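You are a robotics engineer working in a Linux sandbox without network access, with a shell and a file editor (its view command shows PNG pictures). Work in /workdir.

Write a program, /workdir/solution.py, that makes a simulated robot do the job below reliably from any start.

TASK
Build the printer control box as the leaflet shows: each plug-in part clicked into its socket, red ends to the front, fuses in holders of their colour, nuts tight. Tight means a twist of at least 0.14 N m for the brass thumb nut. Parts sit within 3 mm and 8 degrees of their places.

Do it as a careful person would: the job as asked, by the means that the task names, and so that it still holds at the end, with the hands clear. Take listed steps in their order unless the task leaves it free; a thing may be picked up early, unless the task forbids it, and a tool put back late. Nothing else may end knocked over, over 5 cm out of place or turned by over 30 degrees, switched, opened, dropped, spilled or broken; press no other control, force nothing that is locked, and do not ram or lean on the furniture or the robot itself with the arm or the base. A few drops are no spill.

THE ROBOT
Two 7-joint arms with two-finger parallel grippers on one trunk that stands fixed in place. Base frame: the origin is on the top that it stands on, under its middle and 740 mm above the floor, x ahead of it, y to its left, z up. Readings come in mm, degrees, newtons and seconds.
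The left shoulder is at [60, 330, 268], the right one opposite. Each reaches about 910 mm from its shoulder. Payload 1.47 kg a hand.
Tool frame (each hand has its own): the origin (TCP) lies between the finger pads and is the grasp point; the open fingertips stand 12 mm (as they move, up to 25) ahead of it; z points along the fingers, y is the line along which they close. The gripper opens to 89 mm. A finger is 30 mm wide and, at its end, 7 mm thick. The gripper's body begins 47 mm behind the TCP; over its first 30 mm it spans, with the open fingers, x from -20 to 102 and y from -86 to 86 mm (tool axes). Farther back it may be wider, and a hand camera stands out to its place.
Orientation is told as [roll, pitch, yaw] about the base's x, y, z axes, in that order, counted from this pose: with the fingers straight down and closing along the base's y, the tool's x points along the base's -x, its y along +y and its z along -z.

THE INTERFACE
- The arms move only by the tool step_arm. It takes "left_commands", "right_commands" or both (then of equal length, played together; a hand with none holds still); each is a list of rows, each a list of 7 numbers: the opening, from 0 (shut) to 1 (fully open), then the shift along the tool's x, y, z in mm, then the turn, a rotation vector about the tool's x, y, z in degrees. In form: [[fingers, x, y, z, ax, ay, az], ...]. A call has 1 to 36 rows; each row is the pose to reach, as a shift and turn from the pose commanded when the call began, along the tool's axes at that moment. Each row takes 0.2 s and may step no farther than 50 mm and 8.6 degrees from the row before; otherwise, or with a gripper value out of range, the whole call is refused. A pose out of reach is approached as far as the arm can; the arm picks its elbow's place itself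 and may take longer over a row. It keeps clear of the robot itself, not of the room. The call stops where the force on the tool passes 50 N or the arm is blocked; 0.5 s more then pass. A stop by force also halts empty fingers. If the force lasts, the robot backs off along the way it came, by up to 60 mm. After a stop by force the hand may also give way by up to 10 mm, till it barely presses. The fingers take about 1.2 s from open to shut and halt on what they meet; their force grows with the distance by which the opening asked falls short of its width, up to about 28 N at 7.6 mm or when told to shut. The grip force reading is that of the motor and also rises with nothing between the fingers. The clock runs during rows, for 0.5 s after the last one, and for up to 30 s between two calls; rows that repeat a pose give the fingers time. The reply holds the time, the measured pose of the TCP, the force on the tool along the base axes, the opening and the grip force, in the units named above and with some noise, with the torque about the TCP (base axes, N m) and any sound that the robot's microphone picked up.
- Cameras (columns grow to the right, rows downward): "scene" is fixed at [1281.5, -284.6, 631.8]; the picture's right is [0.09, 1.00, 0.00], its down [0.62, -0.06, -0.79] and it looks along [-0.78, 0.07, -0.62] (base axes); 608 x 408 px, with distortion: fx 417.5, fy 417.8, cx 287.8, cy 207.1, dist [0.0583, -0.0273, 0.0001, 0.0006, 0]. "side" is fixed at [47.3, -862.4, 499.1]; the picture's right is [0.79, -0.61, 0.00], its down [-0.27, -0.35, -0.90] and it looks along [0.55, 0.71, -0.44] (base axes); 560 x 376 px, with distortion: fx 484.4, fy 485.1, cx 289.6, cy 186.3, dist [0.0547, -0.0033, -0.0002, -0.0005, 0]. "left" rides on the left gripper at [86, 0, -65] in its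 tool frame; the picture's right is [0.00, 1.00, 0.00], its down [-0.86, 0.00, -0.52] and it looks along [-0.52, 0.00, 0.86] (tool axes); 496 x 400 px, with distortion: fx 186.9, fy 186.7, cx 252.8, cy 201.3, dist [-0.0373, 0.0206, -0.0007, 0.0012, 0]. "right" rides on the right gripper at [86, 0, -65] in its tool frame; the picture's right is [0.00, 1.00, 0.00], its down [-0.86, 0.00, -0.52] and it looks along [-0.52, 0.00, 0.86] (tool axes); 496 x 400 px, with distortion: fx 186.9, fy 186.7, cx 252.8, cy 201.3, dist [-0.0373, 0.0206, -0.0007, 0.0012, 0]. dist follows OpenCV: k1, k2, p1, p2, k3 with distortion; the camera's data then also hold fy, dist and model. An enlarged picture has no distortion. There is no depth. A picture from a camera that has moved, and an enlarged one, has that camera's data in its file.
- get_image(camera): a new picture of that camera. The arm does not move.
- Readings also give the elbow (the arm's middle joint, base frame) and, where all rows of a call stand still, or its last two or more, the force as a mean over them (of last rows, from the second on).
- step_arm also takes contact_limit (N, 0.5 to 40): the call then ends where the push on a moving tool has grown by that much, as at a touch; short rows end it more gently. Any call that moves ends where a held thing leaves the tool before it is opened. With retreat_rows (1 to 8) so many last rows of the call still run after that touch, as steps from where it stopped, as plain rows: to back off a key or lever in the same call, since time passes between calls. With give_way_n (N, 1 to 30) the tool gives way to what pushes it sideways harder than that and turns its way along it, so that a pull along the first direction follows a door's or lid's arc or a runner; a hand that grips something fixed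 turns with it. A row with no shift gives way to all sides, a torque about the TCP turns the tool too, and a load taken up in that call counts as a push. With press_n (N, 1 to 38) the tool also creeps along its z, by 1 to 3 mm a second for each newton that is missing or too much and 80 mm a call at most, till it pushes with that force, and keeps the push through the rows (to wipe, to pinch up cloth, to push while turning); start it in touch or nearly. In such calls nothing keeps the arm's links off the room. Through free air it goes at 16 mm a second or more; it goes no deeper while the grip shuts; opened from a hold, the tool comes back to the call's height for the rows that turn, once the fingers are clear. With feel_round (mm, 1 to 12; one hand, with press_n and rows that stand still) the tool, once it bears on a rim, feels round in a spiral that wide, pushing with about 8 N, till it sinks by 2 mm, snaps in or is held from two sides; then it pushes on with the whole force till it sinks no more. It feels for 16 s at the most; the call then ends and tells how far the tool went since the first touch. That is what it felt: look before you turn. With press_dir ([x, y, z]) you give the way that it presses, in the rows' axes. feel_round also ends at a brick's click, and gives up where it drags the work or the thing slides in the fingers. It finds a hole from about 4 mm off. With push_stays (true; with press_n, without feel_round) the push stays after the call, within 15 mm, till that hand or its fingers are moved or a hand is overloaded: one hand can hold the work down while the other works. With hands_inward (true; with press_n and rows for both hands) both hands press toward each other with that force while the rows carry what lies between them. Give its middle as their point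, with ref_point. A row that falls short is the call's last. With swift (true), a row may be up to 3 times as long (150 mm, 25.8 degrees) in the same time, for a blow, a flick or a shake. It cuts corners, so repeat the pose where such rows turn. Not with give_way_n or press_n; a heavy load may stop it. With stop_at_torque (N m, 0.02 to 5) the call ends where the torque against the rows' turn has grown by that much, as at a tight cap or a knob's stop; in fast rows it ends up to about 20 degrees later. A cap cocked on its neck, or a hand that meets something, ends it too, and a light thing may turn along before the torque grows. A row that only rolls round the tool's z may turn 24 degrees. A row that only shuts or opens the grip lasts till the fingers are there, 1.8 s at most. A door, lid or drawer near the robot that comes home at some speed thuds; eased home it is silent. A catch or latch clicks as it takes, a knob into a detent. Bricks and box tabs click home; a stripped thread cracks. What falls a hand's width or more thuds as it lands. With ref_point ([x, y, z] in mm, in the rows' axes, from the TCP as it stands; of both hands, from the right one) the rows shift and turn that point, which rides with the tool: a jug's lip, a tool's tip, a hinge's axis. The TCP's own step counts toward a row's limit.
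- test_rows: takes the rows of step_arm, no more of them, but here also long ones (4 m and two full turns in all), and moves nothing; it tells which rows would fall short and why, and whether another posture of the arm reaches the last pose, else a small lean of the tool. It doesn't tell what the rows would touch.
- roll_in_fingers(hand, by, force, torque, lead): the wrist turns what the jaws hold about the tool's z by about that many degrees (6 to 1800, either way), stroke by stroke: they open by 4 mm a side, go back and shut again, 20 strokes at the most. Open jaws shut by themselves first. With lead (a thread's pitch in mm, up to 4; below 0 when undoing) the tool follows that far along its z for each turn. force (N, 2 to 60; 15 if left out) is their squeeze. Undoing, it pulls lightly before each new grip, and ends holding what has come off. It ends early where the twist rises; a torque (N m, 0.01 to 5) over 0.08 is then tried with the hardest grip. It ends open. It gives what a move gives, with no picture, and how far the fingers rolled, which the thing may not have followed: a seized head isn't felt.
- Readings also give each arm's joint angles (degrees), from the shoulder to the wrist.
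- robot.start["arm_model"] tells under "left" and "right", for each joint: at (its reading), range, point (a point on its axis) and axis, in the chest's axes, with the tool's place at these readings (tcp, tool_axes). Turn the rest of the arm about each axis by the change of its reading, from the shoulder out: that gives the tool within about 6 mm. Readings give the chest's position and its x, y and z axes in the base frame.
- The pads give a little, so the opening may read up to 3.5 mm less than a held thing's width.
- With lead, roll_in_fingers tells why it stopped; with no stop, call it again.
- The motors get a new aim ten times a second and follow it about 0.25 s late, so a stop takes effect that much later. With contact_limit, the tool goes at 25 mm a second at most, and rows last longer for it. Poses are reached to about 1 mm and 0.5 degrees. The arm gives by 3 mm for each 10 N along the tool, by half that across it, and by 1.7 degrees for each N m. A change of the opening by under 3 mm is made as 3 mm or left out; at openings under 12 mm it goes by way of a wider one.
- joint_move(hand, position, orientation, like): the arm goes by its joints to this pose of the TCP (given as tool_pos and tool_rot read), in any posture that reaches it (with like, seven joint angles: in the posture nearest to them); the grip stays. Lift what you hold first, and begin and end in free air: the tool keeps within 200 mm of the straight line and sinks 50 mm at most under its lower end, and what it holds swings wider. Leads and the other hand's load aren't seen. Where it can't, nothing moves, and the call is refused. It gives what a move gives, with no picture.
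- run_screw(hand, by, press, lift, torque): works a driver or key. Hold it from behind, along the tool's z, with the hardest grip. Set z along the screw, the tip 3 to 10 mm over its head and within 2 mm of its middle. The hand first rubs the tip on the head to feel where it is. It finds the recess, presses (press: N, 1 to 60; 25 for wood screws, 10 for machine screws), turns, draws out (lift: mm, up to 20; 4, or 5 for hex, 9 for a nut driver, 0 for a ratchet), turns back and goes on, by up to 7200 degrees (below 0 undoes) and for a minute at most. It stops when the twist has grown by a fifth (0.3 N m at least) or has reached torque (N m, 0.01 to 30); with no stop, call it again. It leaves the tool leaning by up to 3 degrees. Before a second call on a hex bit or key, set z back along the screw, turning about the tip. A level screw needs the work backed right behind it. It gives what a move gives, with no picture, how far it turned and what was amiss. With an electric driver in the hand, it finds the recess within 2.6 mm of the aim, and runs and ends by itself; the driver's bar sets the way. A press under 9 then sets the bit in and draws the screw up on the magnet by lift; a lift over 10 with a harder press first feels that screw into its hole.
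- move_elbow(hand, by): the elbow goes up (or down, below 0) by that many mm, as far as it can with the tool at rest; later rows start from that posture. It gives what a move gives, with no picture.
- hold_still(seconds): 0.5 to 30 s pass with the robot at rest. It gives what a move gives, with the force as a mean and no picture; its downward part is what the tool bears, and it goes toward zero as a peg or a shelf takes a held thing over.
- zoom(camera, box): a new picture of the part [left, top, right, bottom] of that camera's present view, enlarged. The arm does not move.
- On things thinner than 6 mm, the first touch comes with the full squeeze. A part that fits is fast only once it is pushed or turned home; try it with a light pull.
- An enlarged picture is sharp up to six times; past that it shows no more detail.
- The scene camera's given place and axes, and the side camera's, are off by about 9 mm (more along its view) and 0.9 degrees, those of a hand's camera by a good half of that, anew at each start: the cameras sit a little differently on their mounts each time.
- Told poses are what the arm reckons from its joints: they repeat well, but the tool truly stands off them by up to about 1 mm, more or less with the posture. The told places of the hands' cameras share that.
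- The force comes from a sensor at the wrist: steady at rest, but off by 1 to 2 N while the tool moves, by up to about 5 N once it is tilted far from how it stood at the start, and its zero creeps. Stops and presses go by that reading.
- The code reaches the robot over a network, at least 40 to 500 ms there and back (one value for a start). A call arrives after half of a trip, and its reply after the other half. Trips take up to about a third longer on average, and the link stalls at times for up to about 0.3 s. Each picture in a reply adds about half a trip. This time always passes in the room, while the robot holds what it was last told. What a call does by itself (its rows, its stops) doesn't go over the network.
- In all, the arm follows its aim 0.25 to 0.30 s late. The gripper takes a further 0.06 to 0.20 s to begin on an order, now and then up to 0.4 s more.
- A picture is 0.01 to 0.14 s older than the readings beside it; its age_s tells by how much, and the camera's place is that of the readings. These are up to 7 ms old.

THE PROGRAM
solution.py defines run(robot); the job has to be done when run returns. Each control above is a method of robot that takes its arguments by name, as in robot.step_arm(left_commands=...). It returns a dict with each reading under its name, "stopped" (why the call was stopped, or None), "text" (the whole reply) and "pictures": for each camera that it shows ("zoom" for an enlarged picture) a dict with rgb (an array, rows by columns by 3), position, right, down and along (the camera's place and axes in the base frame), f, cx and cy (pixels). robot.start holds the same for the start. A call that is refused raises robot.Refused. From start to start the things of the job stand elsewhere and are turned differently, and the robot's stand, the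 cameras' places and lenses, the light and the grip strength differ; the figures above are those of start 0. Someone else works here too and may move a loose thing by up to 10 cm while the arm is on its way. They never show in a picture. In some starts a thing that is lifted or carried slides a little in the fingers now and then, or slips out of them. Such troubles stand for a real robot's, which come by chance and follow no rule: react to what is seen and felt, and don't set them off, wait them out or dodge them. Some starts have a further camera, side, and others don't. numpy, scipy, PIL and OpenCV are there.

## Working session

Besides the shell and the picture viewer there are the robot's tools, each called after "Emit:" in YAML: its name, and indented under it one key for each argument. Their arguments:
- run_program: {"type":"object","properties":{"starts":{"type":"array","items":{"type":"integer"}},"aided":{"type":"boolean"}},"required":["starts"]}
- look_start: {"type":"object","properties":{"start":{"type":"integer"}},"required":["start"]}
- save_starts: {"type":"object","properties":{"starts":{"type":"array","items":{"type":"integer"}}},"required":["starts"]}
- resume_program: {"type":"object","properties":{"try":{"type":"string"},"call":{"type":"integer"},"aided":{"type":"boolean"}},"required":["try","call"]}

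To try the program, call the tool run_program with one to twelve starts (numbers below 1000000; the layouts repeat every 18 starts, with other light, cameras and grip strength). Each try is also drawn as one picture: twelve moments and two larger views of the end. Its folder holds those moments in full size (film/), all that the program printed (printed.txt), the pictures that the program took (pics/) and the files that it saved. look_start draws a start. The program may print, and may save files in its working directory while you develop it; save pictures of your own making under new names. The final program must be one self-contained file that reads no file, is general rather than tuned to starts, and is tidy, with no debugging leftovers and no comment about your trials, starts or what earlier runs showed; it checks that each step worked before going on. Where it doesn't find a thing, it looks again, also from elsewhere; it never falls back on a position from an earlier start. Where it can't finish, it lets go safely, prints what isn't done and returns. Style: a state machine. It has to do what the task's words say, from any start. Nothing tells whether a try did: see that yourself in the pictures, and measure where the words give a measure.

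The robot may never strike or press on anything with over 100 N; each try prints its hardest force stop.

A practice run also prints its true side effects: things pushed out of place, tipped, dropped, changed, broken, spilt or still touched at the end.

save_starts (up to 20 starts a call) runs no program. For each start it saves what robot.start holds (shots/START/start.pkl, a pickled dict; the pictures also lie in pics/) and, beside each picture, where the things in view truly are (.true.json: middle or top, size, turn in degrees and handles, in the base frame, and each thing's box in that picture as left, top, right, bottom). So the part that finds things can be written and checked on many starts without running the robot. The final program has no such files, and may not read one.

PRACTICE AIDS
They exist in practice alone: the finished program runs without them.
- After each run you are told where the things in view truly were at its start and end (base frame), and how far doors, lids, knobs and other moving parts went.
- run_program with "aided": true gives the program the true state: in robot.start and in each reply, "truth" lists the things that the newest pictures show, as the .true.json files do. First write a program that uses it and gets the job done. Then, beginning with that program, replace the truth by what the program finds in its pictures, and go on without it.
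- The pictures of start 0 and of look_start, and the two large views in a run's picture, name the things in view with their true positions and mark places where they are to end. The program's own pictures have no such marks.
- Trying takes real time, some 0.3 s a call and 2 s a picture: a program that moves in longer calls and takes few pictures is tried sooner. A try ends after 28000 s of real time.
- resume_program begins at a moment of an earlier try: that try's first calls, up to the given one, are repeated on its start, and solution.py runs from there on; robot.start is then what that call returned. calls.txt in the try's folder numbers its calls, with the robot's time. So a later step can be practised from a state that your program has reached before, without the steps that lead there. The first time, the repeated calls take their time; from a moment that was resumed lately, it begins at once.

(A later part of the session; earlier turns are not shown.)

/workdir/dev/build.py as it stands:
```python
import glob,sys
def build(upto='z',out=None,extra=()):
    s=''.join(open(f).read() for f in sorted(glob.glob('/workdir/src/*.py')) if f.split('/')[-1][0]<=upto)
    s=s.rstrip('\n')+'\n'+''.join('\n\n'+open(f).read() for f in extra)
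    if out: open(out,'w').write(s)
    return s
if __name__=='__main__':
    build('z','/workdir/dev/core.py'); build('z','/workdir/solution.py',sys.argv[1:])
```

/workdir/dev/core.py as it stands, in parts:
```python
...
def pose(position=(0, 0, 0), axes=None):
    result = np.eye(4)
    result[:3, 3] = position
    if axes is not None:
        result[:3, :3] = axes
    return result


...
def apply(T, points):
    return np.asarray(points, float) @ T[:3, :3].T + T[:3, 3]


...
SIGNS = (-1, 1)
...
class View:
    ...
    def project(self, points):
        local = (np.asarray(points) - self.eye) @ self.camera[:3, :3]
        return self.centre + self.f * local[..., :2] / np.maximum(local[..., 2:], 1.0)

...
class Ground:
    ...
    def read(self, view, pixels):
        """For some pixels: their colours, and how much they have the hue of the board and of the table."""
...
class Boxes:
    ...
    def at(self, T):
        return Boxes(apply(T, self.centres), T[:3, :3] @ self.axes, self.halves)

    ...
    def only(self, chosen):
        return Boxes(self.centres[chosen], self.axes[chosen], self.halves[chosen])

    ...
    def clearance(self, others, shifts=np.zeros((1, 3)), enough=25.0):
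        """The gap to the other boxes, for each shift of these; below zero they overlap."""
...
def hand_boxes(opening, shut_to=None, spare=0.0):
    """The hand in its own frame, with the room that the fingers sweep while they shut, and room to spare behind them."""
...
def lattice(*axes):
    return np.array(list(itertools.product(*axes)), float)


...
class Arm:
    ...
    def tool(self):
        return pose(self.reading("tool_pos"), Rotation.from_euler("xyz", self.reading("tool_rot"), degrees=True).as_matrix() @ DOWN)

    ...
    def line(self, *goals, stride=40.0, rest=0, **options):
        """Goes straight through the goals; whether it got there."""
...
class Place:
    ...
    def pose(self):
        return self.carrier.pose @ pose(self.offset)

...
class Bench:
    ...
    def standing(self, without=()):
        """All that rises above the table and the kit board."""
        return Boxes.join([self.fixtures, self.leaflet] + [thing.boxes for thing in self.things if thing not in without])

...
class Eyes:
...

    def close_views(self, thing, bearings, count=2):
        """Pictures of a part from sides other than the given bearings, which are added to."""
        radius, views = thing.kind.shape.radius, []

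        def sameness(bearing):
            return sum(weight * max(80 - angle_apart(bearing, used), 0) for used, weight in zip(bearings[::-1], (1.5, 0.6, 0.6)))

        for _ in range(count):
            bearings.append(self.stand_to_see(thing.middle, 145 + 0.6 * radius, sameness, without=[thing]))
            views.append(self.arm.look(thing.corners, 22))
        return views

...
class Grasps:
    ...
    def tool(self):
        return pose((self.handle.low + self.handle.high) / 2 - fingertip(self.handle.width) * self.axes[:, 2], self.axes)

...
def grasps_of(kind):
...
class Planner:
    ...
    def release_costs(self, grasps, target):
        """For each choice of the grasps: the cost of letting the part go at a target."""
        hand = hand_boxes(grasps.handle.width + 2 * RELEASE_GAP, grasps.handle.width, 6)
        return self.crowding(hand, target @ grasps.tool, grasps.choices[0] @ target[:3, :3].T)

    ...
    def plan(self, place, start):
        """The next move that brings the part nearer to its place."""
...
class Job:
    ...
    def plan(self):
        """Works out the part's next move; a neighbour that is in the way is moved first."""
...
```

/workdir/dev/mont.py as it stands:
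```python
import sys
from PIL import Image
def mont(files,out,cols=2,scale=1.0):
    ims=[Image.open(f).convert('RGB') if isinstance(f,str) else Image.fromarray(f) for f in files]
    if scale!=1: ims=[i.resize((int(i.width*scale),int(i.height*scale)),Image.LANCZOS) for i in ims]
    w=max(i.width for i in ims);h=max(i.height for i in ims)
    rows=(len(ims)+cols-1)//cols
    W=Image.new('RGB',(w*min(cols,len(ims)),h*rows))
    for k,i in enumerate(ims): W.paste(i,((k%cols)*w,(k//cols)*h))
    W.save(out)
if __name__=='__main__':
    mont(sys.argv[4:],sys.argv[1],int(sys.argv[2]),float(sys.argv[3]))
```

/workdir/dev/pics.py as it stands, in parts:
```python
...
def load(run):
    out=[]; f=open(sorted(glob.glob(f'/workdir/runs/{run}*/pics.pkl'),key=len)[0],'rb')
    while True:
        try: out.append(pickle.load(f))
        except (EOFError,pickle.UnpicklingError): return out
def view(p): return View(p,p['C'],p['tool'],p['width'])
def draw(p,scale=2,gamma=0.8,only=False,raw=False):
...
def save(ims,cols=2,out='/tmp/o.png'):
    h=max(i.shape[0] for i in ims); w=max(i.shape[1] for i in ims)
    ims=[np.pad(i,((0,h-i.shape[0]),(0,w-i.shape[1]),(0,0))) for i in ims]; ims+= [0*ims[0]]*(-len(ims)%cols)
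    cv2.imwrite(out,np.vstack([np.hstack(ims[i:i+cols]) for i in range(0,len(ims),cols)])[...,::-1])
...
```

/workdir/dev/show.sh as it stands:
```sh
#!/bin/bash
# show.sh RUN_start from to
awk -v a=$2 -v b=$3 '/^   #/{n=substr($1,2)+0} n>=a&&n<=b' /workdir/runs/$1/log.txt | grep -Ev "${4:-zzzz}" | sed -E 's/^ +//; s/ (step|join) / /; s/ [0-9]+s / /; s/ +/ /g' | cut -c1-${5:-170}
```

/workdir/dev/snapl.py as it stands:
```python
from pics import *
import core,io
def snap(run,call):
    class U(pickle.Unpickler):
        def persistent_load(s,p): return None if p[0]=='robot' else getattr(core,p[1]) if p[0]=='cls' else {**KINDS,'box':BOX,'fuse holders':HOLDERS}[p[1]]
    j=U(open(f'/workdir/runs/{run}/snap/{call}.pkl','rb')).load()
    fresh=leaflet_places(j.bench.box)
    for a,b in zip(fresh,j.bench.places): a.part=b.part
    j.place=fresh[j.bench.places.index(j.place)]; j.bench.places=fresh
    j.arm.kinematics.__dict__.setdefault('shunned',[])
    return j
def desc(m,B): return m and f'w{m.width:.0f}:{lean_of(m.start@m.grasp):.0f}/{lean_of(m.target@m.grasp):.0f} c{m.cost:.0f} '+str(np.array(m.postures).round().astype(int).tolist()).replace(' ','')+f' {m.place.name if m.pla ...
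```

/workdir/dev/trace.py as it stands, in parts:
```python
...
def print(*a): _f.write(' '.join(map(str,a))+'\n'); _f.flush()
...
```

```bash
cd /workdir && dev/show.sh 025_start183 905 912 'pic ' 140; dev/show.sh 025_start183 1020 1208 'pic |#[0-9]+ [^g]|refind|inspect|==' 100 | head -30; dev/show.sh 025_start185 865 925 'pic |#[0-9]+ [^g]|==' 130;  grep -n "def fuse_solids" -A8 src/d_models.py; grep -n "def fuse_holders" -A6 src/d_models.py; cat src/g_boxes.py | sed -n 55,100p
```

```text
#906 reach/set_opening (186.3 -65.5 69.9) F(0.1 -0.2 -0.1) w15.6 
#907 travel/swing_to (185.5 -62.7 75.3) F(0.1 0.0 0.1) w15.6 
refind True 0.89 d(-1.2 0.0 0.0)(0.0 -0.0 -0.4) (186.2 -63.4 0.3) t1 y180 err(0.6 0.4 0.6) tt0
#909 grip/approach c3.5 (186.3 -63.3 50.4) F(0.2 0.2 0.3) w15.6 
#910 grip/approach c3.5 (186.4 -63.4 46.5) F(-0.1 0.3 0.0) w15.6 
#911 grip/approach c3.5 (186.5 -63.3 43.4) F(0.4 0.0 0.1) w15.6 
#912 grip/set_opening (186.7 -63.3 44.1) F(0.0 -0.3 1.2) w0.0 
plan w6 open16 16/0 c9.5 -> yellow fuse
yellow fuse: the fingers did not shut on the part as planned
plan w6 open16 16/0 c9.5 -> yellow fuse
yellow fuse: the fingers did not shut on the part as planned
plan w19 open29 16/0 c2.4 -> spare holder
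study_hold 0.56 d(tool)(-0.3 0.7 -0.0)(0.0 -0.5 -0.0) w18.7 err(-0.2 -0.8 0.4) tt15
study_hold 0.52 d(tool)(-0.0 -0.0 -0.0)(0.0 -0.2 -0.0) w18.7 err(-0.7 -0.1 0.9) tt1
insert True calls 5 off(0.5 -0.3 0.1)
plan w6 open16 0/0 c6.3 -> yellow fuse
yellow fuse: the fingers did not shut on the part as planned
plan w6 open16 16/0 c10.7 -> yellow fuse
yellow fuse: the fingers did not shut on the part as planned
plan w6 open16 16/0 c9.6 -> yellow fuse
yellow fuse: the fingers did not shut on the part as planned
plan w6 open16 16/0 c10.3 -> yellow fuse
yellow fuse: the fingers did not shut on the part as planned
plan w6 open16 16/0 c13.4 -> yellow fuse
yellow fuse: the fingers did not shut on the part as planned
plan w6 open16 16/0 c10.4 -> yellow fuse
yellow fuse: the fingers did not shut on the part as planned
plan w6 open16 16/0 c13.5 -> yellow fuse
yellow fuse: the fingers did not shut on the part as planned
plan w6 open16 16/0 c10.4 -> yellow fuse
yellow fuse: the fingers did not shut on the part as planned
Not done: yellow fuse, grommet 1, grommet 2, lid, nut 1, nut 2, fan, guard.
END 1812.1 cpu 179.631724749
inspect 0.97 (185.8 -63.2 1.0) t0 y180 err(0.6 -0.0 -1.9) tt0
plan w6 open16 0/0 c8.4 -> yellow fuse
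refind True 0.87 d(-0.1 -0.1 0.0)(-0.0 -0.0 -0.1) (185.9 -63.1 1.0) t0 y180 err(0.8 0.1 -1.9) tt0
yellow fuse: the fingers did not shut on the part as planned
inspect 0.85 (185.1 -62.9 1.2) t16 y180 err(0.6 0.2 -1.1) tt16
plan w19 open29 9/25 c4.1 -> (-60.0 130.0 0.0) t0 y-136
refind True 0.98 d(0.2 0.3 -0.1)(-0.1 0.0 -0.2) (184.9 -63.2 1.2) t16 y180 err(0.4 -0.2 -1.1) tt16
study_hold 0.50 d(tool)(-0.2 -0.3 -0.0)(-0.0 -0.1 0.0) w19.2 err(1.0 -0.1 -1.7) tt16
study_hold 0.58 d(tool)(0.0 -0.0 -0.0)(-0.0 -0.2 0.0) w19.2 err(1.3 -0.3 -2.6) tt0
inspect 0.88 (-60.8 129.9 -0.0) t0 y44 err(0.2 -0.3 -3.0) tt0
plan w6 open16 0/0 c6.0 -> yellow fuse
refind True 0.87 d(0.0 0.0 -0.0)(-0.0 -0.0 -0.0) (-60.8 129.9 -0.0) t0 y44 err(0.1 -0.3 -3.0) tt0
study_hold 0.34 d(tool)(-0.3 -0.1 -0.0)(-0.0 0.1 0.0) w5.2 err(0.2 -0.5 -3.4) tt3
yellow fuse: the arm could not rise: stopped in row 1 (left hand): the held thing left the tool; the commanded pose is now the mea
49:def fuse_solids(colour):
50-    return [block(colour, 5.5, 19, (6.8, 20), 0.8)] + [block("metal", 0.8, (y - 2.6, y + 2.6), (0, 7.5)) for y in (-4.6, 4.6)]
51-
52-
53-def grommet_solids():
54-    outline = [(1.85, 21.7), (6, 21.7), (6, 0), (3.2, 0), (1.85, 1.4)]
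55-    flanges = [prism("black", 1, 23.6, [(sign * x, z) for x, z in outline]) for sign in SIGNS]
56-    return flanges + [block("black", 3.7, 15.4, (4.2, 21.7)), rod("black", (0, 12.6), 3.1, 12.6, axis=0)]
57-
115:def fuse_holders():
116-    return [wall for at in FUSE_HOLDERS for wall in collar("black", at, (4, 15.4), 3, (0, 5.5), 0.8)]
117-
118-
119-def box_bosses():
120-    return ([rod("orange", at, 4.5, (4, 10)) for at in PINS + [(20, 0), (-20, 0), (62, 41)]]
121-            + [rod("orange", at, 1.9, (10, 16)) for at in PINS])
        spans = (np.abs(lines @ self.axes[i]) @ self.halves[i, :, None] + np.abs(lines @ others.axes[j]) @ others.halves[j, :, None])
        apart = lines @ (self.centres[i] - others.centres[j])[:, :, None]
        near = (np.abs(apart) - spans).max((1, 2), initial=-np.inf) < np.linalg.norm(shifts, axis=1).max() + enough
        return (np.abs(apart[near] + lines[near] @ shifts.T) - spans[near]).max(1).min(0, initial=enough)


# ----------------------------------------------------------------------------
# The hand's and the arm's bulk
# ----------------------------------------------------------------------------
FULL_OPENING = 89.0
PAD_HALF_WIDTH = 15.0
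CAMERA_MOUNT = pose([86, 0, -65], np.array([[0, 1, 0], [-0.856, 0, -0.517], [-0.517, 0, 0.856]]).T)


def fingertip(opening):
    """How far the fingertips stand ahead of the TCP; they swing on 55 mm links."""
    return np.sqrt(55**2 - ((opening - 18) / 2) ** 2) - 29.8


@lru_cache(256)
def hand_boxes(opening, shut_to=None, spare=0.0):
    """The hand in its own frame, with the room that the fingers sweep while they shut, and room to spare behind them."""
    shut_to = opening if shut_to is None else shut_to
    tip, inner, outer = max(fingertip(opening), fingertip(shut_to)), shut_to / 2, opening / 2
    solids = [block("", 46, 110, (-77, -44)), block("", 82, 136, (-150, -74)), block("", (20, 104), 60, (-130, -52)),
              block("", (60, 120), 60, (-115, -72)), block("", 96, 96, (-295, -150))]
    for sign in SIGNS:
        for width, thick, zs in ((2 * PAD_HALF_WIDTH, 7.2, (tip - 3, tip)), (32, 8.2, (tip - 17, tip - 3)), (32, 10.5, (tip - 42, tip - 17)),
                                 (20, 18, (tip - 42, tip - 17)), (34, 35, (tip - 62, tip - 42)), (34, 43, (-95, tip - 58))):
            solids.append(block("", width, sorted((sign * inner, sign * (outer + thick))), zs))
    boxes = Boxes.around(solids)
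    return boxes.grown(spare * ramp(tip - boxes.centres[:, 2:], 35, 85))


def link_boxes(points):
    """The elbow, the forearm and the wrist, from the arm's joint points."""
    sets = []
    for a, b, radius in ((points[2], points[3], 70), (points[3], points[4], 52), (points[4], points[4] + (points[6] - points[4]) / 3, 50)):
        bar = Boxes.around([block("", 2 * radius, 2 * radius, (-radius, np.linalg.norm(b - a) + radius))])
        sets.append(bar.at(pose(a, swing(EZ, b - a))))
    return Boxes.join(sets)
```

```bash
cd /workdir/dev && sed -i "s/    j.arm.kinematics.__dict__.setdefault('shunned',\[\])/    j.bench.__dict__.setdefault('mishaps',[])/" snapl.py && cat > /tmp/d.py <<'EOF'
from snapl import *
j=snap('025_start183',898); B=j.bench; th=j.thing
P=Planner(j.arm.kinematics,B,th,5)
m=P.plan(j.place,th.pose); print(desc(m,B), m.grasp[:3,3])
for g in grasps_of(th.kind):
    if g.axes[2,2]<-0.999:
        tgt=j.place.pose; c=P.release_costs(g,tgt); sh,cc=g.choices; ok=c<np.inf
        k=np.argmin(c+cc); print(g.handle.width,g.axes[:,0].round(),ok.sum(),(g.tool[:3,3]+sh[k]).round(1),cc[k].round(1),c[k].round(1))
        if g.handle.width<6:
            hand=hand_boxes(g.handle.width+4,g.handle.width,6).at(tgt@pose((0,0,38),g.axes))
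            for i in range(len(P.standing.centres)):
                d=hand.clearance(P.standing.only([i]))[0]
                if d<2: print('   ',d.round(1),apply(B.to_kit,P.standing.centres[i]).round(1),P.standing.halves[i].round(1),[h for h in range(len(hand.centres)) if hand.only([h]).clearance(P.standing.only([i]))[0]<2])
EOF
PYTHONPATH=. python3 /tmp/d.py; sed -n 1,48p ../src/d_models.py; sed -n 58,114p ../src/d_models.py
```

```text
# ----------------------------------------------------------------------------
# The kit: its parts, and their places as the leaflet shows them.
# Every part's frame has its origin under its foot, z up and -y to the front.
# ----------------------------------------------------------------------------
SIGNS = (-1, 1)
BOARD = np.array([(-370.0, -130.0), (370.0, 170.0)])  # the kit board's corners, from the box's middle
BOARD_THICKNESS = 12.0
FUSE_HOLDERS = [(135, -66), (185, -66)]  # on the kit board
MAINBOARD_RISE = 8.0  # of its supports on the kit board
MAINBOARD_STAND = block("", (-273, -137), (59, 151), (0, MAINBOARD_RISE - 1))
PCB_TOP = 1.6
PLUG_HEIGHT = 7.0
PINS = [(62, -40), (-62, -40), (-62, 40), (62, 28)]
STUDS = [(-79, 36), (79, -36)]
NOTCHES = [(-88.5, -12), (88.5, 12)]
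SOCKETS = {"driver": [(x, 27) for x in (-46, -23, 0, 23, 46)], "relay": [(44, -3)], "wifi": [(-46, -3)],
           "terminal": [(x, -33) for x in (-43, -19, 5)], "yellow fuse": [(48, -31)], "red fuse": [(29, -31)]}


def plug(stuff, width, depth, keyed=False):
    corners = [(sx * (width / 2 - inset), sy * (depth / 2 - inset), z)
               for sx in SIGNS for sy in SIGNS for inset, z in ((0.7, 0), (0, 0.7), (0, PLUG_HEIGHT + 0.4))]
    key = [block(stuff, 2.6, (-depth / 2 - 1.8, -depth / 2), (0.6, PLUG_HEIGHT))] if keyed else []
    return [Solid(np.array(corners), stuff)] + key


def driver_solids():
    fins = [block("blue", (x - 0.7, x + 0.7), 12.9, (11.8, 21.7)) for x in np.linspace(-5.8, 5.8, 5)]
    return plug("black", 13, 18, True) + fins + [
        block("white", 15, (-7, 10.3), (7, 8.6)), block("red", 15, (-10.9, -7), (7, 9.1)), block("blue", 13, 12.9, (8.6, 11.8))]


def terminal_solids():
    screws = [rod("metal", (x, 0), 1.9, (20, 21.05)) for x in (-3.8, 3.8)]
    mouths = [block("black", (x - 2.6, x + 2.6), (-6.1, -5), (9.5, 14.5)) for x in (-3.8, 3.8)]
    return plug("green", 13, 9, True) + [block("green", 15, 12, (7, 21), 0.8)] + screws + mouths


def relay_solids():
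    return plug("black", 16, 12) + [block("blue", 19, 15, (7, 22), 0.6)]


def wifi_solids():
    tracks = [block("brass", (x - 0.5, x + 0.5), 12, (8, 8.65)) for x in (-11, -9, -7)]
    return plug("black", 18, 11, True) + tracks + [
        block("purple", 24.8, 15.9, (7, 8.6)), block("metal", (-4.5, 11.5), 13, (8, 17.5), 0.5)]



def fan_solids():
    outline = [(sx * x, sy * y) for sx in SIGNS for sy in SIGNS for x, y in ((20, 18), (18, 20))]
    marks = [rod("metal", (16 * sx, 16 * sy), 1.4, (19, 20.05)) for sx in SIGNS for sy in SIGNS]
    return marks + [prism("black", 2, (0, 20), outline), rod("white", (0, 0), 7.7, (19, 20.2), sides=24),
                    rod("black", (0, 0), 18.4, (19, 20.1), sides=32)]


def guard_solids():
    bars = [prism("yellow", 2, (6.5, 8.95), [(sign * x, y) for x, y in ((-21, -19.4), (-19.4, -21), (21, 19.4), (19.4, 21))])
            for sign in SIGNS]
    rings = [prism("yellow", 2, (6.5, 8.95), [(radius + 0.95 * u) * turn(EZ, angle + 11.25 * v)[:2, 0] for u in SIGNS for v in SIGNS])
             for radius in (6.1, 11.6, 17.2) for angle in np.arange(0, 360, 22.5)]
    return collar("yellow", (0, 0), (40.6, 40.6), 3.2, (9, 0), 0.8) + bars + rings


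def nut_solids():
    return [rod("brass", (0, 0), 9.6, (0, 12), sides=24), rod("black", (0, 0), 2.8, (-0.05, 12.05))]


def lid_solids():
    skirts = [block("grey", 173, sorted((52 * sign, 55 * sign)), (0, 30)) for sign in SIGNS]
    holes = [rod("hole", stud, 3.5, (32, 33.05)) for stud in STUDS] + [rod("hole", (0, 0), 17.5, (32, 33.05), sides=24)]
    return [block("grey", 180, 110, (30, 33))] + skirts + holes + collar("grey", (0, 0), (40.6, 40.6), 3.1, (33, 43), 1.2)


def mainboard_solids():
    zs = (PCB_TOP, PCB_TOP + 6)
    solids = [block("green", 136, 92, (0, PCB_TOP)), block("metal", 36, (-9, 3), (PCB_TOP, 5))]
    solids += [block("metal", (x - 1, x + 1), (-9, 3), (5, 21.6)) for x in np.linspace(-17, 17, 9)]
    solids += collar("blue", *SOCKETS["relay"], (16.6, 12.6), 2.1, zs, 0.8)
    solids += collar("purple", *SOCKETS["wifi"], (18.6, 11.6), 2.1, zs, 0.8, 4)
    for at in SOCKETS["driver"]:
        solids += collar("black", at, (13.6, 18.6), 2.1, zs, 0.8, 4, "red")
    for at in SOCKETS["terminal"]:
        solids += collar("green", at, (13.6, 9.6), 2.1, zs, 0.8, 4)
    for colour in ("yellow", "red"):
        solids += collar(colour, *SOCKETS[f"{colour} fuse"], (3.6, 15.1), 2.6, (PCB_TOP, PCB_TOP + 6.5), 1.0)
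    for at in PINS:
        solids += [rod("brass", at, 4, (1, PCB_TOP + 0.04)), rod("hole", at, 2.35, (1, PCB_TOP + 0.08))]
    return solids


def box_walls():
    walls = []
    for sign in SIGNS:
        xs, notch = sorted((87 * sign, 90 * sign)), 12 * sign
        walls += [block("orange", 174, sorted((52 * sign, 55 * sign)), (0, 16)), block("orange", xs, (notch - 8, notch + 8), (0, 28))]
        walls += [prism("orange", 0, xs, [(55 * u, 0), (55 * u, 46), (notch + 10 * u, 46), (notch + 8 * u, 44), (notch + 8 * u, 0)])
                  for u in SIGNS]
        walls += [block("black", 195.2, sorted((55 * sign, 62.6 * sign)), (0, 3.9)),
                  block("black", sorted((90 * sign, 97.6 * sign)), 110, (0, 3.9))]
    for stud in STUDS:
        walls += [rod("orange", stud, 7, (4, 46)), rod("metal", stud, 2.5, (46, 61))]
    return walls + [block("orange", 174, 104, (0, 4))]

Traceback (most recent call last):
  File "/tmp/d.py", line 1, in <module>
    from snapl import *
  File "/workdir/dev/snapl.py", line 1, in <module>
    from pics import *
  File "/workdir/dev/pics.py", line 1, in <module>
    from meas import *
  File "/workdir/dev/meas.py", line 3, in <module>
    from core import *
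  File "/workdir/dev/core.py", line 8, in <module>
    import cv2
ModuleNotFoundError: No module named 'cv2'
```

```bash
cd /workdir/dev && cat > /workdir/dev/py <<'EOF'
#!/bin/bash
cd /workdir/dev; OMP_NUM_THREADS=1 PYTHONPATH=/workdir/dev:$PYTHONPATH python3 "$@"
EOF
chmod +x py; ./py /tmp/d.py
```

```text
w6:2/0 c6 [[6,60,0,55,-1,66,-82],[11,30,0,106,0,44,-78]] yellow fuse t0 [ 0.    0.   43.14]
5.5 [ 0. -1. -0.] 9 [ 0.  -0.  43.1] 2.9 3.0
    0.8 [ 79. -36.  25.] [ 7.1  7.1 21. ] [8]
5.5 [ 0.  1. -0.] 9 [ 0.   0.  43.1] 2.9 3.0
    0.8 [ 79. -36.  25.] [ 7.1  7.1 21. ] [14]
19.0 [-1.  0. -0.] 0 [16.   0.  31.6] 5.7 inf
19.0 [ 1.  0. -0.] 0 [-16.    0.   31.6] 5.7 inf
```

```bash
cd /workdir/dev && cat pics.py && cat > /tmp/d.py <<'EOF'
from pics import *
P=load('025_start185')
c=[(p['n'],p['tag'],p['width'],round(p['f'])) for p in P if p['width']<30 and p['f']<330]
print(c[:12])
EOF
./py /tmp/d.py; grep -n "^def \|^class " meas.py
```

```text
from meas import *
import glob
def load(run):
    out=[]; f=open(sorted(glob.glob(f'/workdir/runs/{run}*/pics.pkl'),key=len)[0],'rb')
    while True:
        try: out.append(pickle.load(f))
        except (EOFError,pickle.UnpicklingError): return out
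def view(p): return View(p,p['C'],p['tool'],p['width'])
def draw(p,scale=2,gamma=0.8,only=False,raw=False):
    v=view(p); im=None
    ts=[Thing(KINDS[n],T) for n,T,m in p['things'] or [] if m or not only]
    for t in ([] if raw else ts):
        v.screens=Boxes.join([v.hand]+[o.boxes for o in ts if o is not t])
        if v.shows(v.project(t.middle),-200): im=overlay(t.kind.shape,t.pose,v,scale,gamma=gamma,im=im)
    if im is None: im=cv2.resize((255*(v.rgb/255.)**gamma).astype('uint8'),None,fx=scale,fy=scale,interpolation=cv2.INTER_CUBIC)
    cv2.putText(im,f"{p['n']} {p['tag']}",(5,20),0,0.6,(255,255,0),2)
    return im
def save(ims,cols=2,out='/tmp/o.png'):
    h=max(i.shape[0] for i in ims); w=max(i.shape[1] for i in ims)
    ims=[np.pad(i,((0,h-i.shape[0]),(0,w-i.shape[1]),(0,0))) for i in ims]; ims+= [0*ims[0]]*(-len(ims)%cols)
    cv2.imwrite(out,np.vstack([np.hstack(ims[i:i+cols]) for i in range(0,len(ims),cols)])[...,::-1])
if __name__=='__main__':
    P=load(sys.argv[1]); sc=float(sys.argv[2])
    ims=[draw(P[int(k.rstrip('r'))],sc,raw=k.endswith('r')) for k in sys.argv[4:]]; save(ims,min(int(sys.argv[3]),len(ims)))
[(52, 'refind_host', 12.0, 240), (137, 'refind_host', 12.7, 281), (283, 'refind_host', 12.0, 316), (290, 'refind_host', 12.0, 306), (311, 'refind_host', 22.0, 228)]
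6:def overlay(shape,T,v,scale=2,crop=False,gamma=1.0,col=(255,0,255),im=None):
14:def fit_model(make,params,groups,free=None,reaches=(6,4,3,2,2,1.5,1.3,1.3),spacing=1.0,C=None,fitC=False,view_sigma=0.4,prior=0.5,FREE=np.array([.3,.3,.3,30,30,30])):
```

```bash
cd /workdir/dev && cat > /tmp/d.py <<'EOF'
from pics import *
P=load('025_start185')
ims=[]
for p in (P[52],[q for q in P if q['width']>80 and q['f']<200][0]):
    v=view(p); im=draw(p,2,0.55,raw=True); H=hand_boxes(p['width']).at(p['tool'])
    for k in (6,7,8):
        c=H.centres[k]+(lattice(SIGNS,SIGNS,SIGNS)*H.halves[k])@H.axes[k].T; q=(v.project(c)+.5)*2-.5
        for a in range(8):
            for b in (1,2,4):
                if a&b: cv2.line(im,tuple(q[a].astype(int)),tuple(q[a^b].astype(int)),[(0,255,0),(255,255,0),(255,0,255)][k-6],1)
    ims.append(im)
save(ims)
EOF
./py /tmp/d.py
```

```text
(no output)
```

View /tmp/o.png

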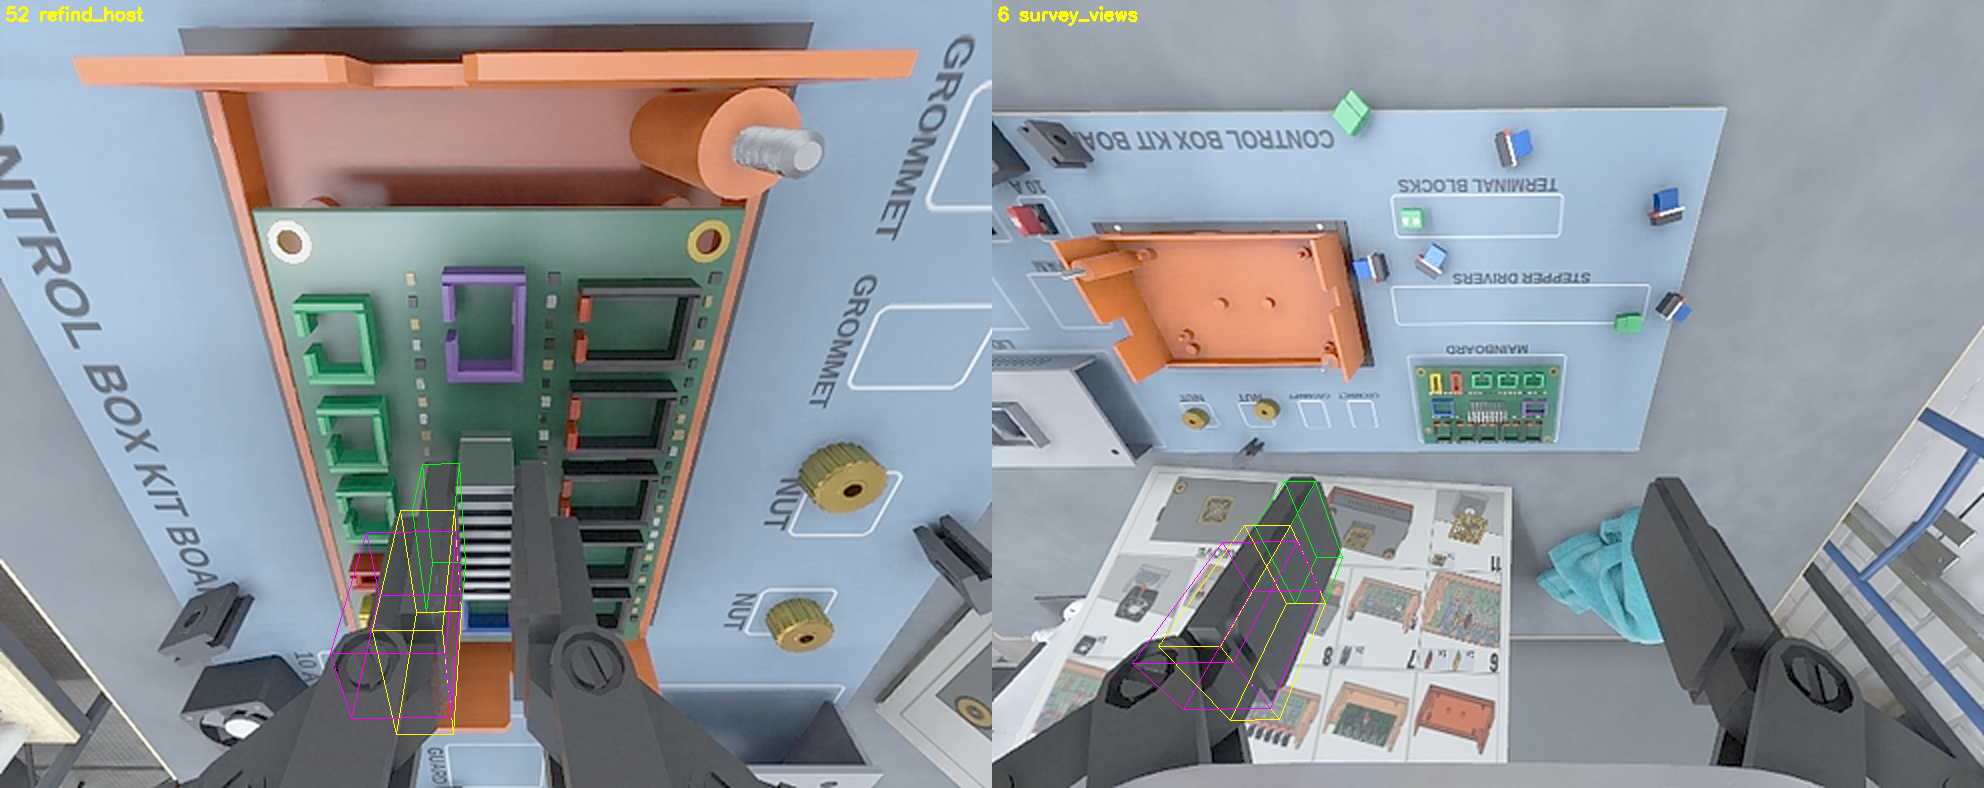

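```bash
cd /workdir && for r in runs/022_* runs/025_*; do [ -f $r/log.txt ] && python3 - $r <<'EOF'
import re,sys,numpy as np
L=open(sys.argv[1]+'/log.txt').read().split('\n')[:2500]
e=np.array([[float(x) for x in m.groups()] for l in L for m in [re.match(r'  inspect \S+ \((\S+) (\S+) \S+\) .*err\((\S+) (\S+) (\S+)\)',l)] if m])
e=e[np.abs(e[:,2:]).max(1)<5]; A=np.c_[np.ones(len(e)),e[:,:2]/100]
print(sys.argv[1],len(e),*[np.linalg.lstsq(A,e[:,k],rcond=None)[0].round(2) for k in (2,3,4)])
EOF
done; cat src/k_find.py; sed -n 75,160p src/e_vision.py
```

```text
runs/022_start0 29 [0.48 0.02 0.22] [-0.45 -0.14  0.13] [ 0.82 -0.   -0.02]
runs/022_start1 44 [ 0.06  0.02 -0.2 ] [ 0.5   0.05 -0.03] [1.7  0.26 0.17]
runs/022_start2 28 [0.61 0.05 0.06] [ 0.57  0.21 -0.08] [0.03 0.09 0.37]
runs/022_start3 68 [-0.15 -0.02 -0.17] [-0.07  0.04 -0.08] [ 0.17 -0.04  0.14]
runs/022_start4 32 [ 0.36 -0.04  0.17] [-0.51 -0.14 -0.01] [ 0.4  -0.02  0.17]
runs/022_start5 30 [ 0.23  0.   -0.02] [ 0.2  -0.05  0.07] [-0.01 -0.11  0.02]
runs/025_start181 42 [-0.47 -0.04 -0.23] [0.3  0.1  0.06] [ 0.04 -0.22 -0.05]
runs/025_start182 33 [-0.17  0.11 -0.  ] [-0.13  0.14  0.19] [ 0.52 -0.03  0.08]
runs/025_start183 42 [-0.03  0.   -0.18] [0.46 0.17 0.43] [ 0.52 -0.06  0.01]
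runs/025_start185 38 [ 0.46  0.07 -0.07] [ 0.06 -0.15 -0.17] [-2.34  0.35 -0.01]
runs/025_start187 33 [ 0.34 -0.02 -0.39] [0.08 0.11 0.12] [ 0.05  0.02 -0.19]
# ----------------------------------------------------------------------------
# Finding the box, and the hand camera's true place on its mount
# ----------------------------------------------------------------------------
def guess_kit(views):
    """The rough pose of the orange box, from pictures that show the whole table."""
    points = grid(np.arange(0, 1200, 5.0), np.arange(-700, 700, 5.0), 20.0)
    seen = np.array([view.shows(view.project(points)) for view in views])
    flats = [hue_saturation(sample(view.rgb, view.project(points))) for view in views]
    orange, blue, green = (np.sum(seen * [tint(flat, *colour) for flat in flats], 0) / np.maximum(seen.sum(0), 2)
                           for colour in ((18, 22, 0.45), (208, 25, 0.17), (135, 28, 0.35)))

    def share(image, T, xs, ys):
        patch = apply(T, grid(np.arange(*xs, 8.0), np.arange(*ys, 8.0)))
        return sample(image, (patch[..., :2] - points[0, 0, :2]) / 5).mean()

    vote = cv2.GaussianBlur(orange, (0, 0), 8) * cv2.GaussianBlur(blue, (0, 0), 30)
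    peak = np.unravel_index(np.argmax(vote), vote.shape)
    weights = orange**2 * (np.linalg.norm(points - points[peak], axis=2) < 140)
    if vote[peak] < 0.02:
        raise Setback("the box is not in view")
    centre = np.tensordot(weights, points, 2) / weights.sum()
    return max((pose(centre - 12 * EZ, turn(EZ, yaw)) for yaw in range(0, 360, 2)),
               key=lambda T: share(orange, T, (-88, 89), (-52, 53)) + 2 * share(blue, T, (-380, 381), (-120, 170))
               + 0.5 * share(green, T, (-270, -140), (60, 150)))


def outline_reach(view, near, ways):
    """How far the orange patch nearest to a point reaches in each direction of the picture."""
    mask = cv2.morphologyEx((tint(hue_saturation(view.rgb), 18, 22, 0.3) > 0.5).astype(np.uint8), cv2.MORPH_OPEN, np.ones((3, 3)))
    count, labels, stats, middles = cv2.connectedComponentsWithStats(mask)
    if count < 2:
        raise Setback("the box is not in view")
    worth = stats[1:, cv2.CC_STAT_AREA] / (80 + np.linalg.norm(middles[1:] - view.project(near), axis=1))
    pixels = cv2.convexHull(cv2.findNonZero((labels == 1 + np.argmax(worth)).astype(np.uint8)))[:, 0]
    return (pixels @ ways.T).max(0) + 0.5


def calibrate(views, kit):
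    """The box's pose and the camera's correction: first by the box's outline, then by all its edges."""
    walls = Shape(box_walls(), 3.0)
    corners = block("", 180, 110, (3, 46)).corners
    ways = np.array([turn(EZ, angle)[:2, 0] for angle in range(0, 360, 10)])
    reaches = [outline_reach(view, kit[:3, 3], ways) for view in views]

    def unpack(x):
        return kit @ pose(x[:3], turn(EZ, x[3])), pose(x[4:7], turn(x[7:], 1))

    def misfit(x):
        T, correction = unpack(x)
        for view in views:
            view.camera = view.told @ correction
        gaps = [(view.project(apply(T, corners)) @ ways.T).max(0) - reach for view, reach in zip(views, reaches)]
        return np.concatenate(gaps + [x[4:7] / 4, x[7:] / 0.4])

    x = np.zeros(10)
    for loss, scale in (("soft_l1", 5.0), ("cauchy", 1.5)):
        x = least_squares(misfit, x, loss=loss, f_scale=scale).x
    kit, correction = unpack(x)
    for reach in (3, 2.5, 2, 2, 1.5, 1.3, 1.3, 1.3):
        for view in views:
            view.camera = view.told @ correction
        matches = [match_edges(walls, kit, view, visible_edges(walls, kit, view), reach) for view in views]
        rows = np.vstack([np.hstack([pose_rows(m, kit), -pose_rows(m, view.camera)]) for m, view in zip(matches, views)])
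        step = robust_step(rows, np.concatenate([m.gaps for m in matches]), np.concatenate([m.strengths for m in matches]), reach,
                           block_diag(LEVEL, FREE))
        kit, correction = kit @ nudge(step[:6]), correction @ nudge(step[6:])
    return kit, correction, edge_score(matches)


    strengths: np.ndarray


def match_edges(shape, T, view, chosen, reach, slip=0.0):
    points = apply(T, shape.edge_points[chosen])
    if not len(points):
        return Match(points, np.zeros(0), np.zeros((0, 2)), np.zeros((0, 3)), np.zeros(0))
    pixels = view.project(points)
    along = view.project(points + 0.1 * shape.edge_ways[chosen] @ T[:3, :3].T) - pixels
    along /= np.linalg.norm(along, axis=1, keepdims=True) + 1e-9
    across = along[:, ::-1] * (1, -1)
    steps = np.arange(-int(2 * reach + 3), int(2 * reach + 3) + 1)
    line = (pixels + slip)[:, None] + steps[None, :, None] * across[:, None]
    before, on, after = (sample(view.tones, line + k * along[:, None]) for k in (-1.5, 0, 1.5))
    profile = (before + on + after) / 3
    rise = np.linalg.norm(profile[:, 2:] - profile[:, :-2], axis=2) / 2
    sideways = np.linalg.norm(after - before, axis=2)[:, 2:-2] / 3
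    left, mid, right = rise[:, :-2], rise[:, 1:-1], rise[:, 2:]
    clean = np.maximum(mid - 1.5 * sideways - 0.5, 0) * ((mid >= left) & (mid > right))
    worth = clean / (clean + 4.0)
    best = np.argmax(np.sqrt(clean) * worth * np.exp(-0.5 * (steps[2:-2] / reach) ** 2), axis=1)
    pick = np.arange(len(points)), best
    gaps = steps[2:-2][best] + np.clip(0.5 * (right[pick] - left[pick]) / (2 * mid[pick] - left[pick] - right[pick] + 1e-6), -0.5, 0.5)
    local = (points - view.eye) @ view.camera[:3, :3]
    slopes = np.c_[across, -np.sum(across * local[:, :2], 1) / local[:, 2]] * (view.f / local[:, 2:])
    return Match(points, gaps, across, slopes @ view.camera[:3, :3].T, worth[pick])


def pose_rows(match, T):
    """How each gap closes with a nudge of T in its own frame."""
    return np.hstack([match.slopes @ T[:3, :3], np.cross(match.points - T[:3, 3], match.slopes) @ T[:3, :3]])


def robust_step(rows, gaps, strengths, reach, stiffness, pull=0.0):
    """Least squares that sets outliers aside; stiffness and pull are a prior on the step."""
    step = np.zeros(rows.shape[1])
    for width in (2.5 * reach, 1.5 * reach, max(reach, 1.2)):
        weights = strengths * np.maximum(1 - ((gaps - rows @ step) / width) ** 2, 0) ** 2
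        step = np.linalg.solve((rows.T * weights) @ rows + stiffness, (rows.T * weights) @ gaps + np.sum(stiffness * pull, 1))
    return step


def edge_score(matches):
    """The share of the edges that the pictures bear out."""
    gaps, strengths = (np.concatenate([getattr(m, name) for m in matches]) for name in ("gaps", "strengths"))
    return float(np.sum(strengths * np.exp(-0.5 * gaps**2)) / (len(gaps) + 5))


REACHES = (5, 3, 2, 1.3, 1.3)  # pixels, round by round
FREE = np.diag([0.3, 0.3, 0.3, 30.0, 30.0, 30.0])
LEVEL = np.diag([0.3, 0.3, 0.3, 1e12, 1e12, 30.0])


def doubts(T, frame, shifts, turns):
    """The stiffness of a prior on T, from how far it may be off along and about a frame's axes."""
    axes = T[:3, :3].T @ frame[:3, :3]
    return block_diag(*(axes @ np.diag(80 / np.square(spread)) @ axes.T for spread in (shifts, np.radians(turns))))


def best_fit(fits):
    return max(fits, key=lambda fit: fit[1])


def fit_edges(shape, T, views, reaches=REACHES, stiffness=FREE, anchor=None):
    """The pose near T at which the shape's edges lie on those of the pictures, and its score.

    Each picture may slip by a few pixels, as the arm knows the camera's place only so well.
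    """
    seen_at, slips = None, np.zeros((len(views), 2))
    stiffness = block_diag(stiffness, np.eye(slips.size) * (6.0 if len(views) > 1 else 1e6))
    for reach in reaches:
        if seen_at is None or angle_between(seen_at, T) > 1.5 or distance(seen_at, T) > 1.0:
            seen_at, chosen = T, [visible_edges(shape, T, view) for view in views]
        matches = [match_edges(shape, T, view, c, reach, slip) for view, c, slip in zip(views, chosen, slips)]
        rows = np.hstack([np.vstack([pose_rows(m, T) for m in matches]), block_diag(*[m.across for m in matches])])
        back = np.eye(4) if anchor is None else inverse(T) @ anchor
        pull = np.r_[back[:3, 3], np.radians(turn_vector(back[:3, :3])), -slips.ravel()]
        step = robust_step(rows, np.concatenate([m.gaps for m in matches]), np.concatenate([m.strengths for m in matches]),
                           reach, stiffness, pull)
        T, slips = T @ nudge(step), slips + step[6:].reshape(-1, 2)
    return T, edge_score(matches)
```

```bash
cd /workdir && grep discover runs/025_start182/log.txt | cut -c1-420; dev/show.sh 025_start182 1015 1305 'pic.*survey|#[0-9]+ |==|discover' 130 | tr '\n' ';' | sed 's/close_views//g; s/grommet 2: the//g' | cut -c1-4200
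```

```text
  discover mai(-205 104)0.73 lid(245 106)1.04 gua(242 -34)1.08 fan(75 -94)1.08 nut(35 120)1.06 nut(88 131)1.01 rel(342 15)0.94 dri(-226 -110)0.87 dri(-178 -16)0.87 dri(-226 7)0.86 dri(-71 -80)0.86 dri(-378 6)0.68 ter(-358 -99)1.00 ter(-158 -113)0.99 ter(-6 -93)0.98 red(135 -64)0.71 yel(184 -64)0.75 wif(322 -121)0.61 gro(-74 90)0.91 gro(-40 182)0.53
  discover dri(-139 -79)0.97
  discover dri(-133 30)0.90
  discover gro(-354 268)0.49
  discover gro(-40 180)0.84
pic 269 ;pic 270 ;pic 271 ;pic 272 ;inspect 0.43 (-40.0 172.6 -5.2) t62 y-136 err(24.9 -1.6 6.5) tt90;plan w24 open34 29/40 c9.1 -> (-177.7 -107.7 0.0) t0 y-91;pic 273 refind;refind False 0.30 d(0.0 0.0 0.0)(0.0 0.0 0.0) (-40.0 172.6 -5.2) t62 y-136 err(24.9 -1.6 6.5) tt90; part is not seen under the hand;pic 274 ;pic 275 ;pic 276 ;pic 277 ; part is not where it was seen;pic 294 ;pic 295 ;pic 296 ;pic 297 ; part is not where it was seen;pic 304 ;pic 305 ;pic 306 ;pic 307 ;inspect 0.44 (-39.3 173.5 -7.5) t63 y45 err(25.8 -0.5 3.8) tt90;plan w24 open34 22/20 c3.5 -> (-78.4 134.3 6.3) t90 y60;pic 308 refind;refind False 0.20 d(0.0 0.0 0.0)(0.0 0.0 0.0) (-39.3 173.5 -7.5) t63 y45 err(25.8 -0.5 3.8) tt90; fingers met something 10 mm above their grasp;pic 309 ;pic 310 ;pic 311 ;pic 312 ;inspect 0.50 (-40.1 172.6 -6.2) t61 y-133 err(24.9 -1.6 5.5) tt90;plan w24 open34 26/75 c8.7 -> (-167.7 -47.7 0.0) t0 y-91;pic 313 refind;refind False 0.24 d(0.0 0.0 0.0)(0.0 0.0 0.0) (-40.1 172.6 -6.2) t61 y-133 err(24.9 -1.6 5.5) tt90; fingers met something 9 mm above their grasp;pic 314 ;pic 315 ;pic 316 ;pic 317 ;inspect 0.47 (-40.3 172.4 -6.0) t61 y-133 err(24.7 -1.7 5.7) tt90;plan w24 open34 28/40 c10.5 -> (-167.7 -47.7 0.0) t0 y-91;pic 318 refind;refind False 0.27 d(0.0 0.0 0.0)(0.0 0.0 0.0) (-40.3 172.4 -6.0) t61 y-133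 err(24.7 -1.7 5.7) tt90; fingers met something 3 mm above their grasp;pic 319 ;pic 320 ;pic 321 ;pic 322 ;inspect 0.43 (-40.9 174.7 -9.7) t61 y-81 err(24.0 0.5 2.1) tt90;plan w24 open34 21/40 c4.1 -> (-167.7 -47.7 0.0) t0 y-71;pic 323 refind;refind False 0.40 d(0.0 0.0 0.0)(0.0 0.0 0.0) (-40.9 174.7 -9.7) t61 y-81 err(24.0 0.5 2.1) tt90; part is not seen under the hand;pic 324 ;pic 325 ;pic 326 ;pic 327 ;inspect 0.43 (-33.0 183.0 -3.1) t90 y-89 err(21.1 -0.6 3.5) tt90;plan w22 open32 16/0 c3.0 -> (-77.1 137.8 6.3) t90 y-120;pic 328 refind;refind False 0.33 d(0.0 0.0 0.0)(0.0 0.0 0.0) (-33.0 183.0 -3.1) t90 y-89 err(21.1 -0.6 3.5) tt90; part is not seen under the hand;pic 329 ;pic 330 ;pic 331 ;pic 332 ;inspect 0.43 (-39.3 171.7 -6.0) t74 y-144 err(25.7 -1.6 3.5) tt90;plan w24 open34 22/5 c6.1 -> (-78.4 134.3 6.3) t90 y-120;pic 333 refind;refind False 0.12 d(0.0 0.0 0.0)(0.0 0.0 0.0) (-39.3 171.7 -6.0) t74 y-144 err(25.7 -1.6 3.5) tt90; part is not seen under the hand;pic 334 ;pic 335 ;pic 336 ;pic 337 ;inspect 0.42 (-55.0 183.3 -1.8) t89 y-93 err(20.8 -0.5 4.9) tt90;plan w22 open32 43/20 c5.1 -> (-77.1 137.8 6.3) t90 y-120;pic 338 refind;refind False 0.42 d(0.0 0.0 0.0)(0.0 0.0 0.0) (-55.0 183.3 -1.8) t89 y-93 err(20.8 -0.5 4.9) tt90; part is not seen under the hand;pic 339 ;pic 340 ;pic 341 ;pic 342 ;inspect 0.47 (-67.6 173.0 -5.4) t90 y-175 err(-0.4 -0.1 1.1) tt90;plan w24 open34 1/0 c2.0 -> (-78.4 134.3 6.3) t90 y60;pic 343 refind;refind True 0.36 d(-0.0 0.6 -0.1)(-0.2 -0.1 -0.0) (-68.3 173.0 -5.3) t90 y179 err(-1.0 -0.0 1.2) tt90;pic 344 study_hold;study_hold 0.37 d(tool)(-0.2 0.4 0.2)(-0.0 0.8 0.0) w24.1 err(-0.3 -0.4 0.9) tt90;pic 345 study_hold;study_hold 0.44 d(tool)(0.2 0.1 -0.1)(-0.0 -0.8 0.0) w24.1 err(-0.4 0.1 1.0) tt89;pic 346 ;pic 347 ;inspect 1.03 (-78.5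 133.5 6.3) t90 y-40 err(-0.2 0.1 0.9) tt90;plan w24 open34 25/65 c7.2 -> (-167.7 -47.7 0.0) t0 y89;pic 348 refind;refind True 1.00 d(-0.0 0.0 0.2)(0.0 0.2 -0.0) (-78.3 133.5 6.3) t90 y-68 err(-0.0 0.1 0.9) tt90;pic 349 study_hold;study_hold 0.49 d(tool)(-0.2 0.5 0.1)(0.0 -0.4 0.0) w24.1 err(-0.4 -0.3 0.1) tt90;pic 350 study_hold;study_hold 0.70 d(tool)(0.1 0.0 -0.0)(0.0 0.1 -0.0) w24.1 err(-0.1 -1.2 0.0) tt0;pic 351 ;pic 352 ;inspect 1.19 (-169.1 -47.9 0.5) t0 y89 err(-0.8 -0.7 0.8) tt0;plan w12 open22 0/0 c1.2 -> grommet 2;pic 353 refind;refind True 0.74 d(0.6 -0.4 0.0)(0.1 0.0 0.1) (-168.8 -47.3 0.5) t0 y89 err(-0.4 -0.1 0.8) tt0;pic 354 study_hold;study_hold 0.59 d(tool)(0.4 0.5 0.0)(-0.0 0.5 0.0) w11.9 err(0.1 -0.4 0.2) tt0;pic 355 study_hold;study_hold 0.42 d(tool)(0.0 0.0 0.0)(-0.0 0.1 0.0) w11.9 err(0.5 0.5 1.1) tt0;pic 356 refind_host;refind_host 0.61 d(-0.5 0.8 0.1)(-0.0 0.0 0.1) (-0.7 0.4 0.1) t0 y-0 err(-245.9 -106.7 9.2) tt0;insert True calls 5 off(0.1 0.3 9.6);pic 357 refind;refind False 0.26 d(0.0 0.0 0.0)(0.0 0.0 0.0) (87.8 12.3 24.1) t0 y-0 er
```

```bash
cd /workdir && dev/py pics.py 025_start182 1 4 269 270 271 273 339 343 356 357; dev/show.sh 025_start182 1285 1305 'pic' 120
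```

```text
#1285 push_home/approach c3.5 (88.0 12.1 70.3) F(-1.5 0.7 0.2) w0.0 TOUCH6
#1286 push/press g1.5 p5.5 (87.8 12.2 70.3) F(-1.3 1.3 5.6) w0.0 
#1287 push/bear p26.9 (88.1 11.9 70.0) F(-4.0 -0.7 32.7) w0.0 
#1288 push/bear p1 (88.3 12.3 70.3) F(-0.4 1.8 2.0) w0.0 
#1289 push_home/rise (89.1 12.2 101.3) F(-0.9 0.5 -0.6) w0.0 
#1290 verify/set_opening (88.9 12.4 101.6) F(-0.9 0.5 -0.4) w43.5 
refind False 0.26 d(0.0 0.0 0.0)(0.0 0.0 0.0) (87.8 12.3 24.1) t0 y-0 err(-0.2 -0.1 0.5) tt0
grommet 2: the part is not seen on its seat
== grommet 2 call 1291 t 1915 cpu 168
#1292 travel/swing_to (85.5 14.0 97.4) F(-1.2 0.5 -0.5) w43.5 
#1293 go_to_any/set_opening (85.7 14.1 97.3) F(-1.1 0.7 -0.4) w88.4 
#1295 travel/swing_to (86.7 9.3 97.0) F(-1.0 0.3 -0.2) w88.4 
#1297 travel/swing_to (89.3 14.5 97.7) F(-0.9 0.4 -0.5) w88.4 
#1299 travel/swing_to (84.7 12.8 96.9) F(-1.0 0.6 -0.4) w88.4 
grommet 2: the part is not where it was seen
#1301 finish/rise (85.1 12.6 129.2) F(-1.3 0.5 -0.3) w88.4 
#1302 _run_code/finish (85.2 12.5 220.7) F(-1.0 0.6 -0.4) w88.4 
Not done: grommet 2, lid, nut 1, nut 2, fan, guard.
END 1933.2 cpu 169.910630401
```

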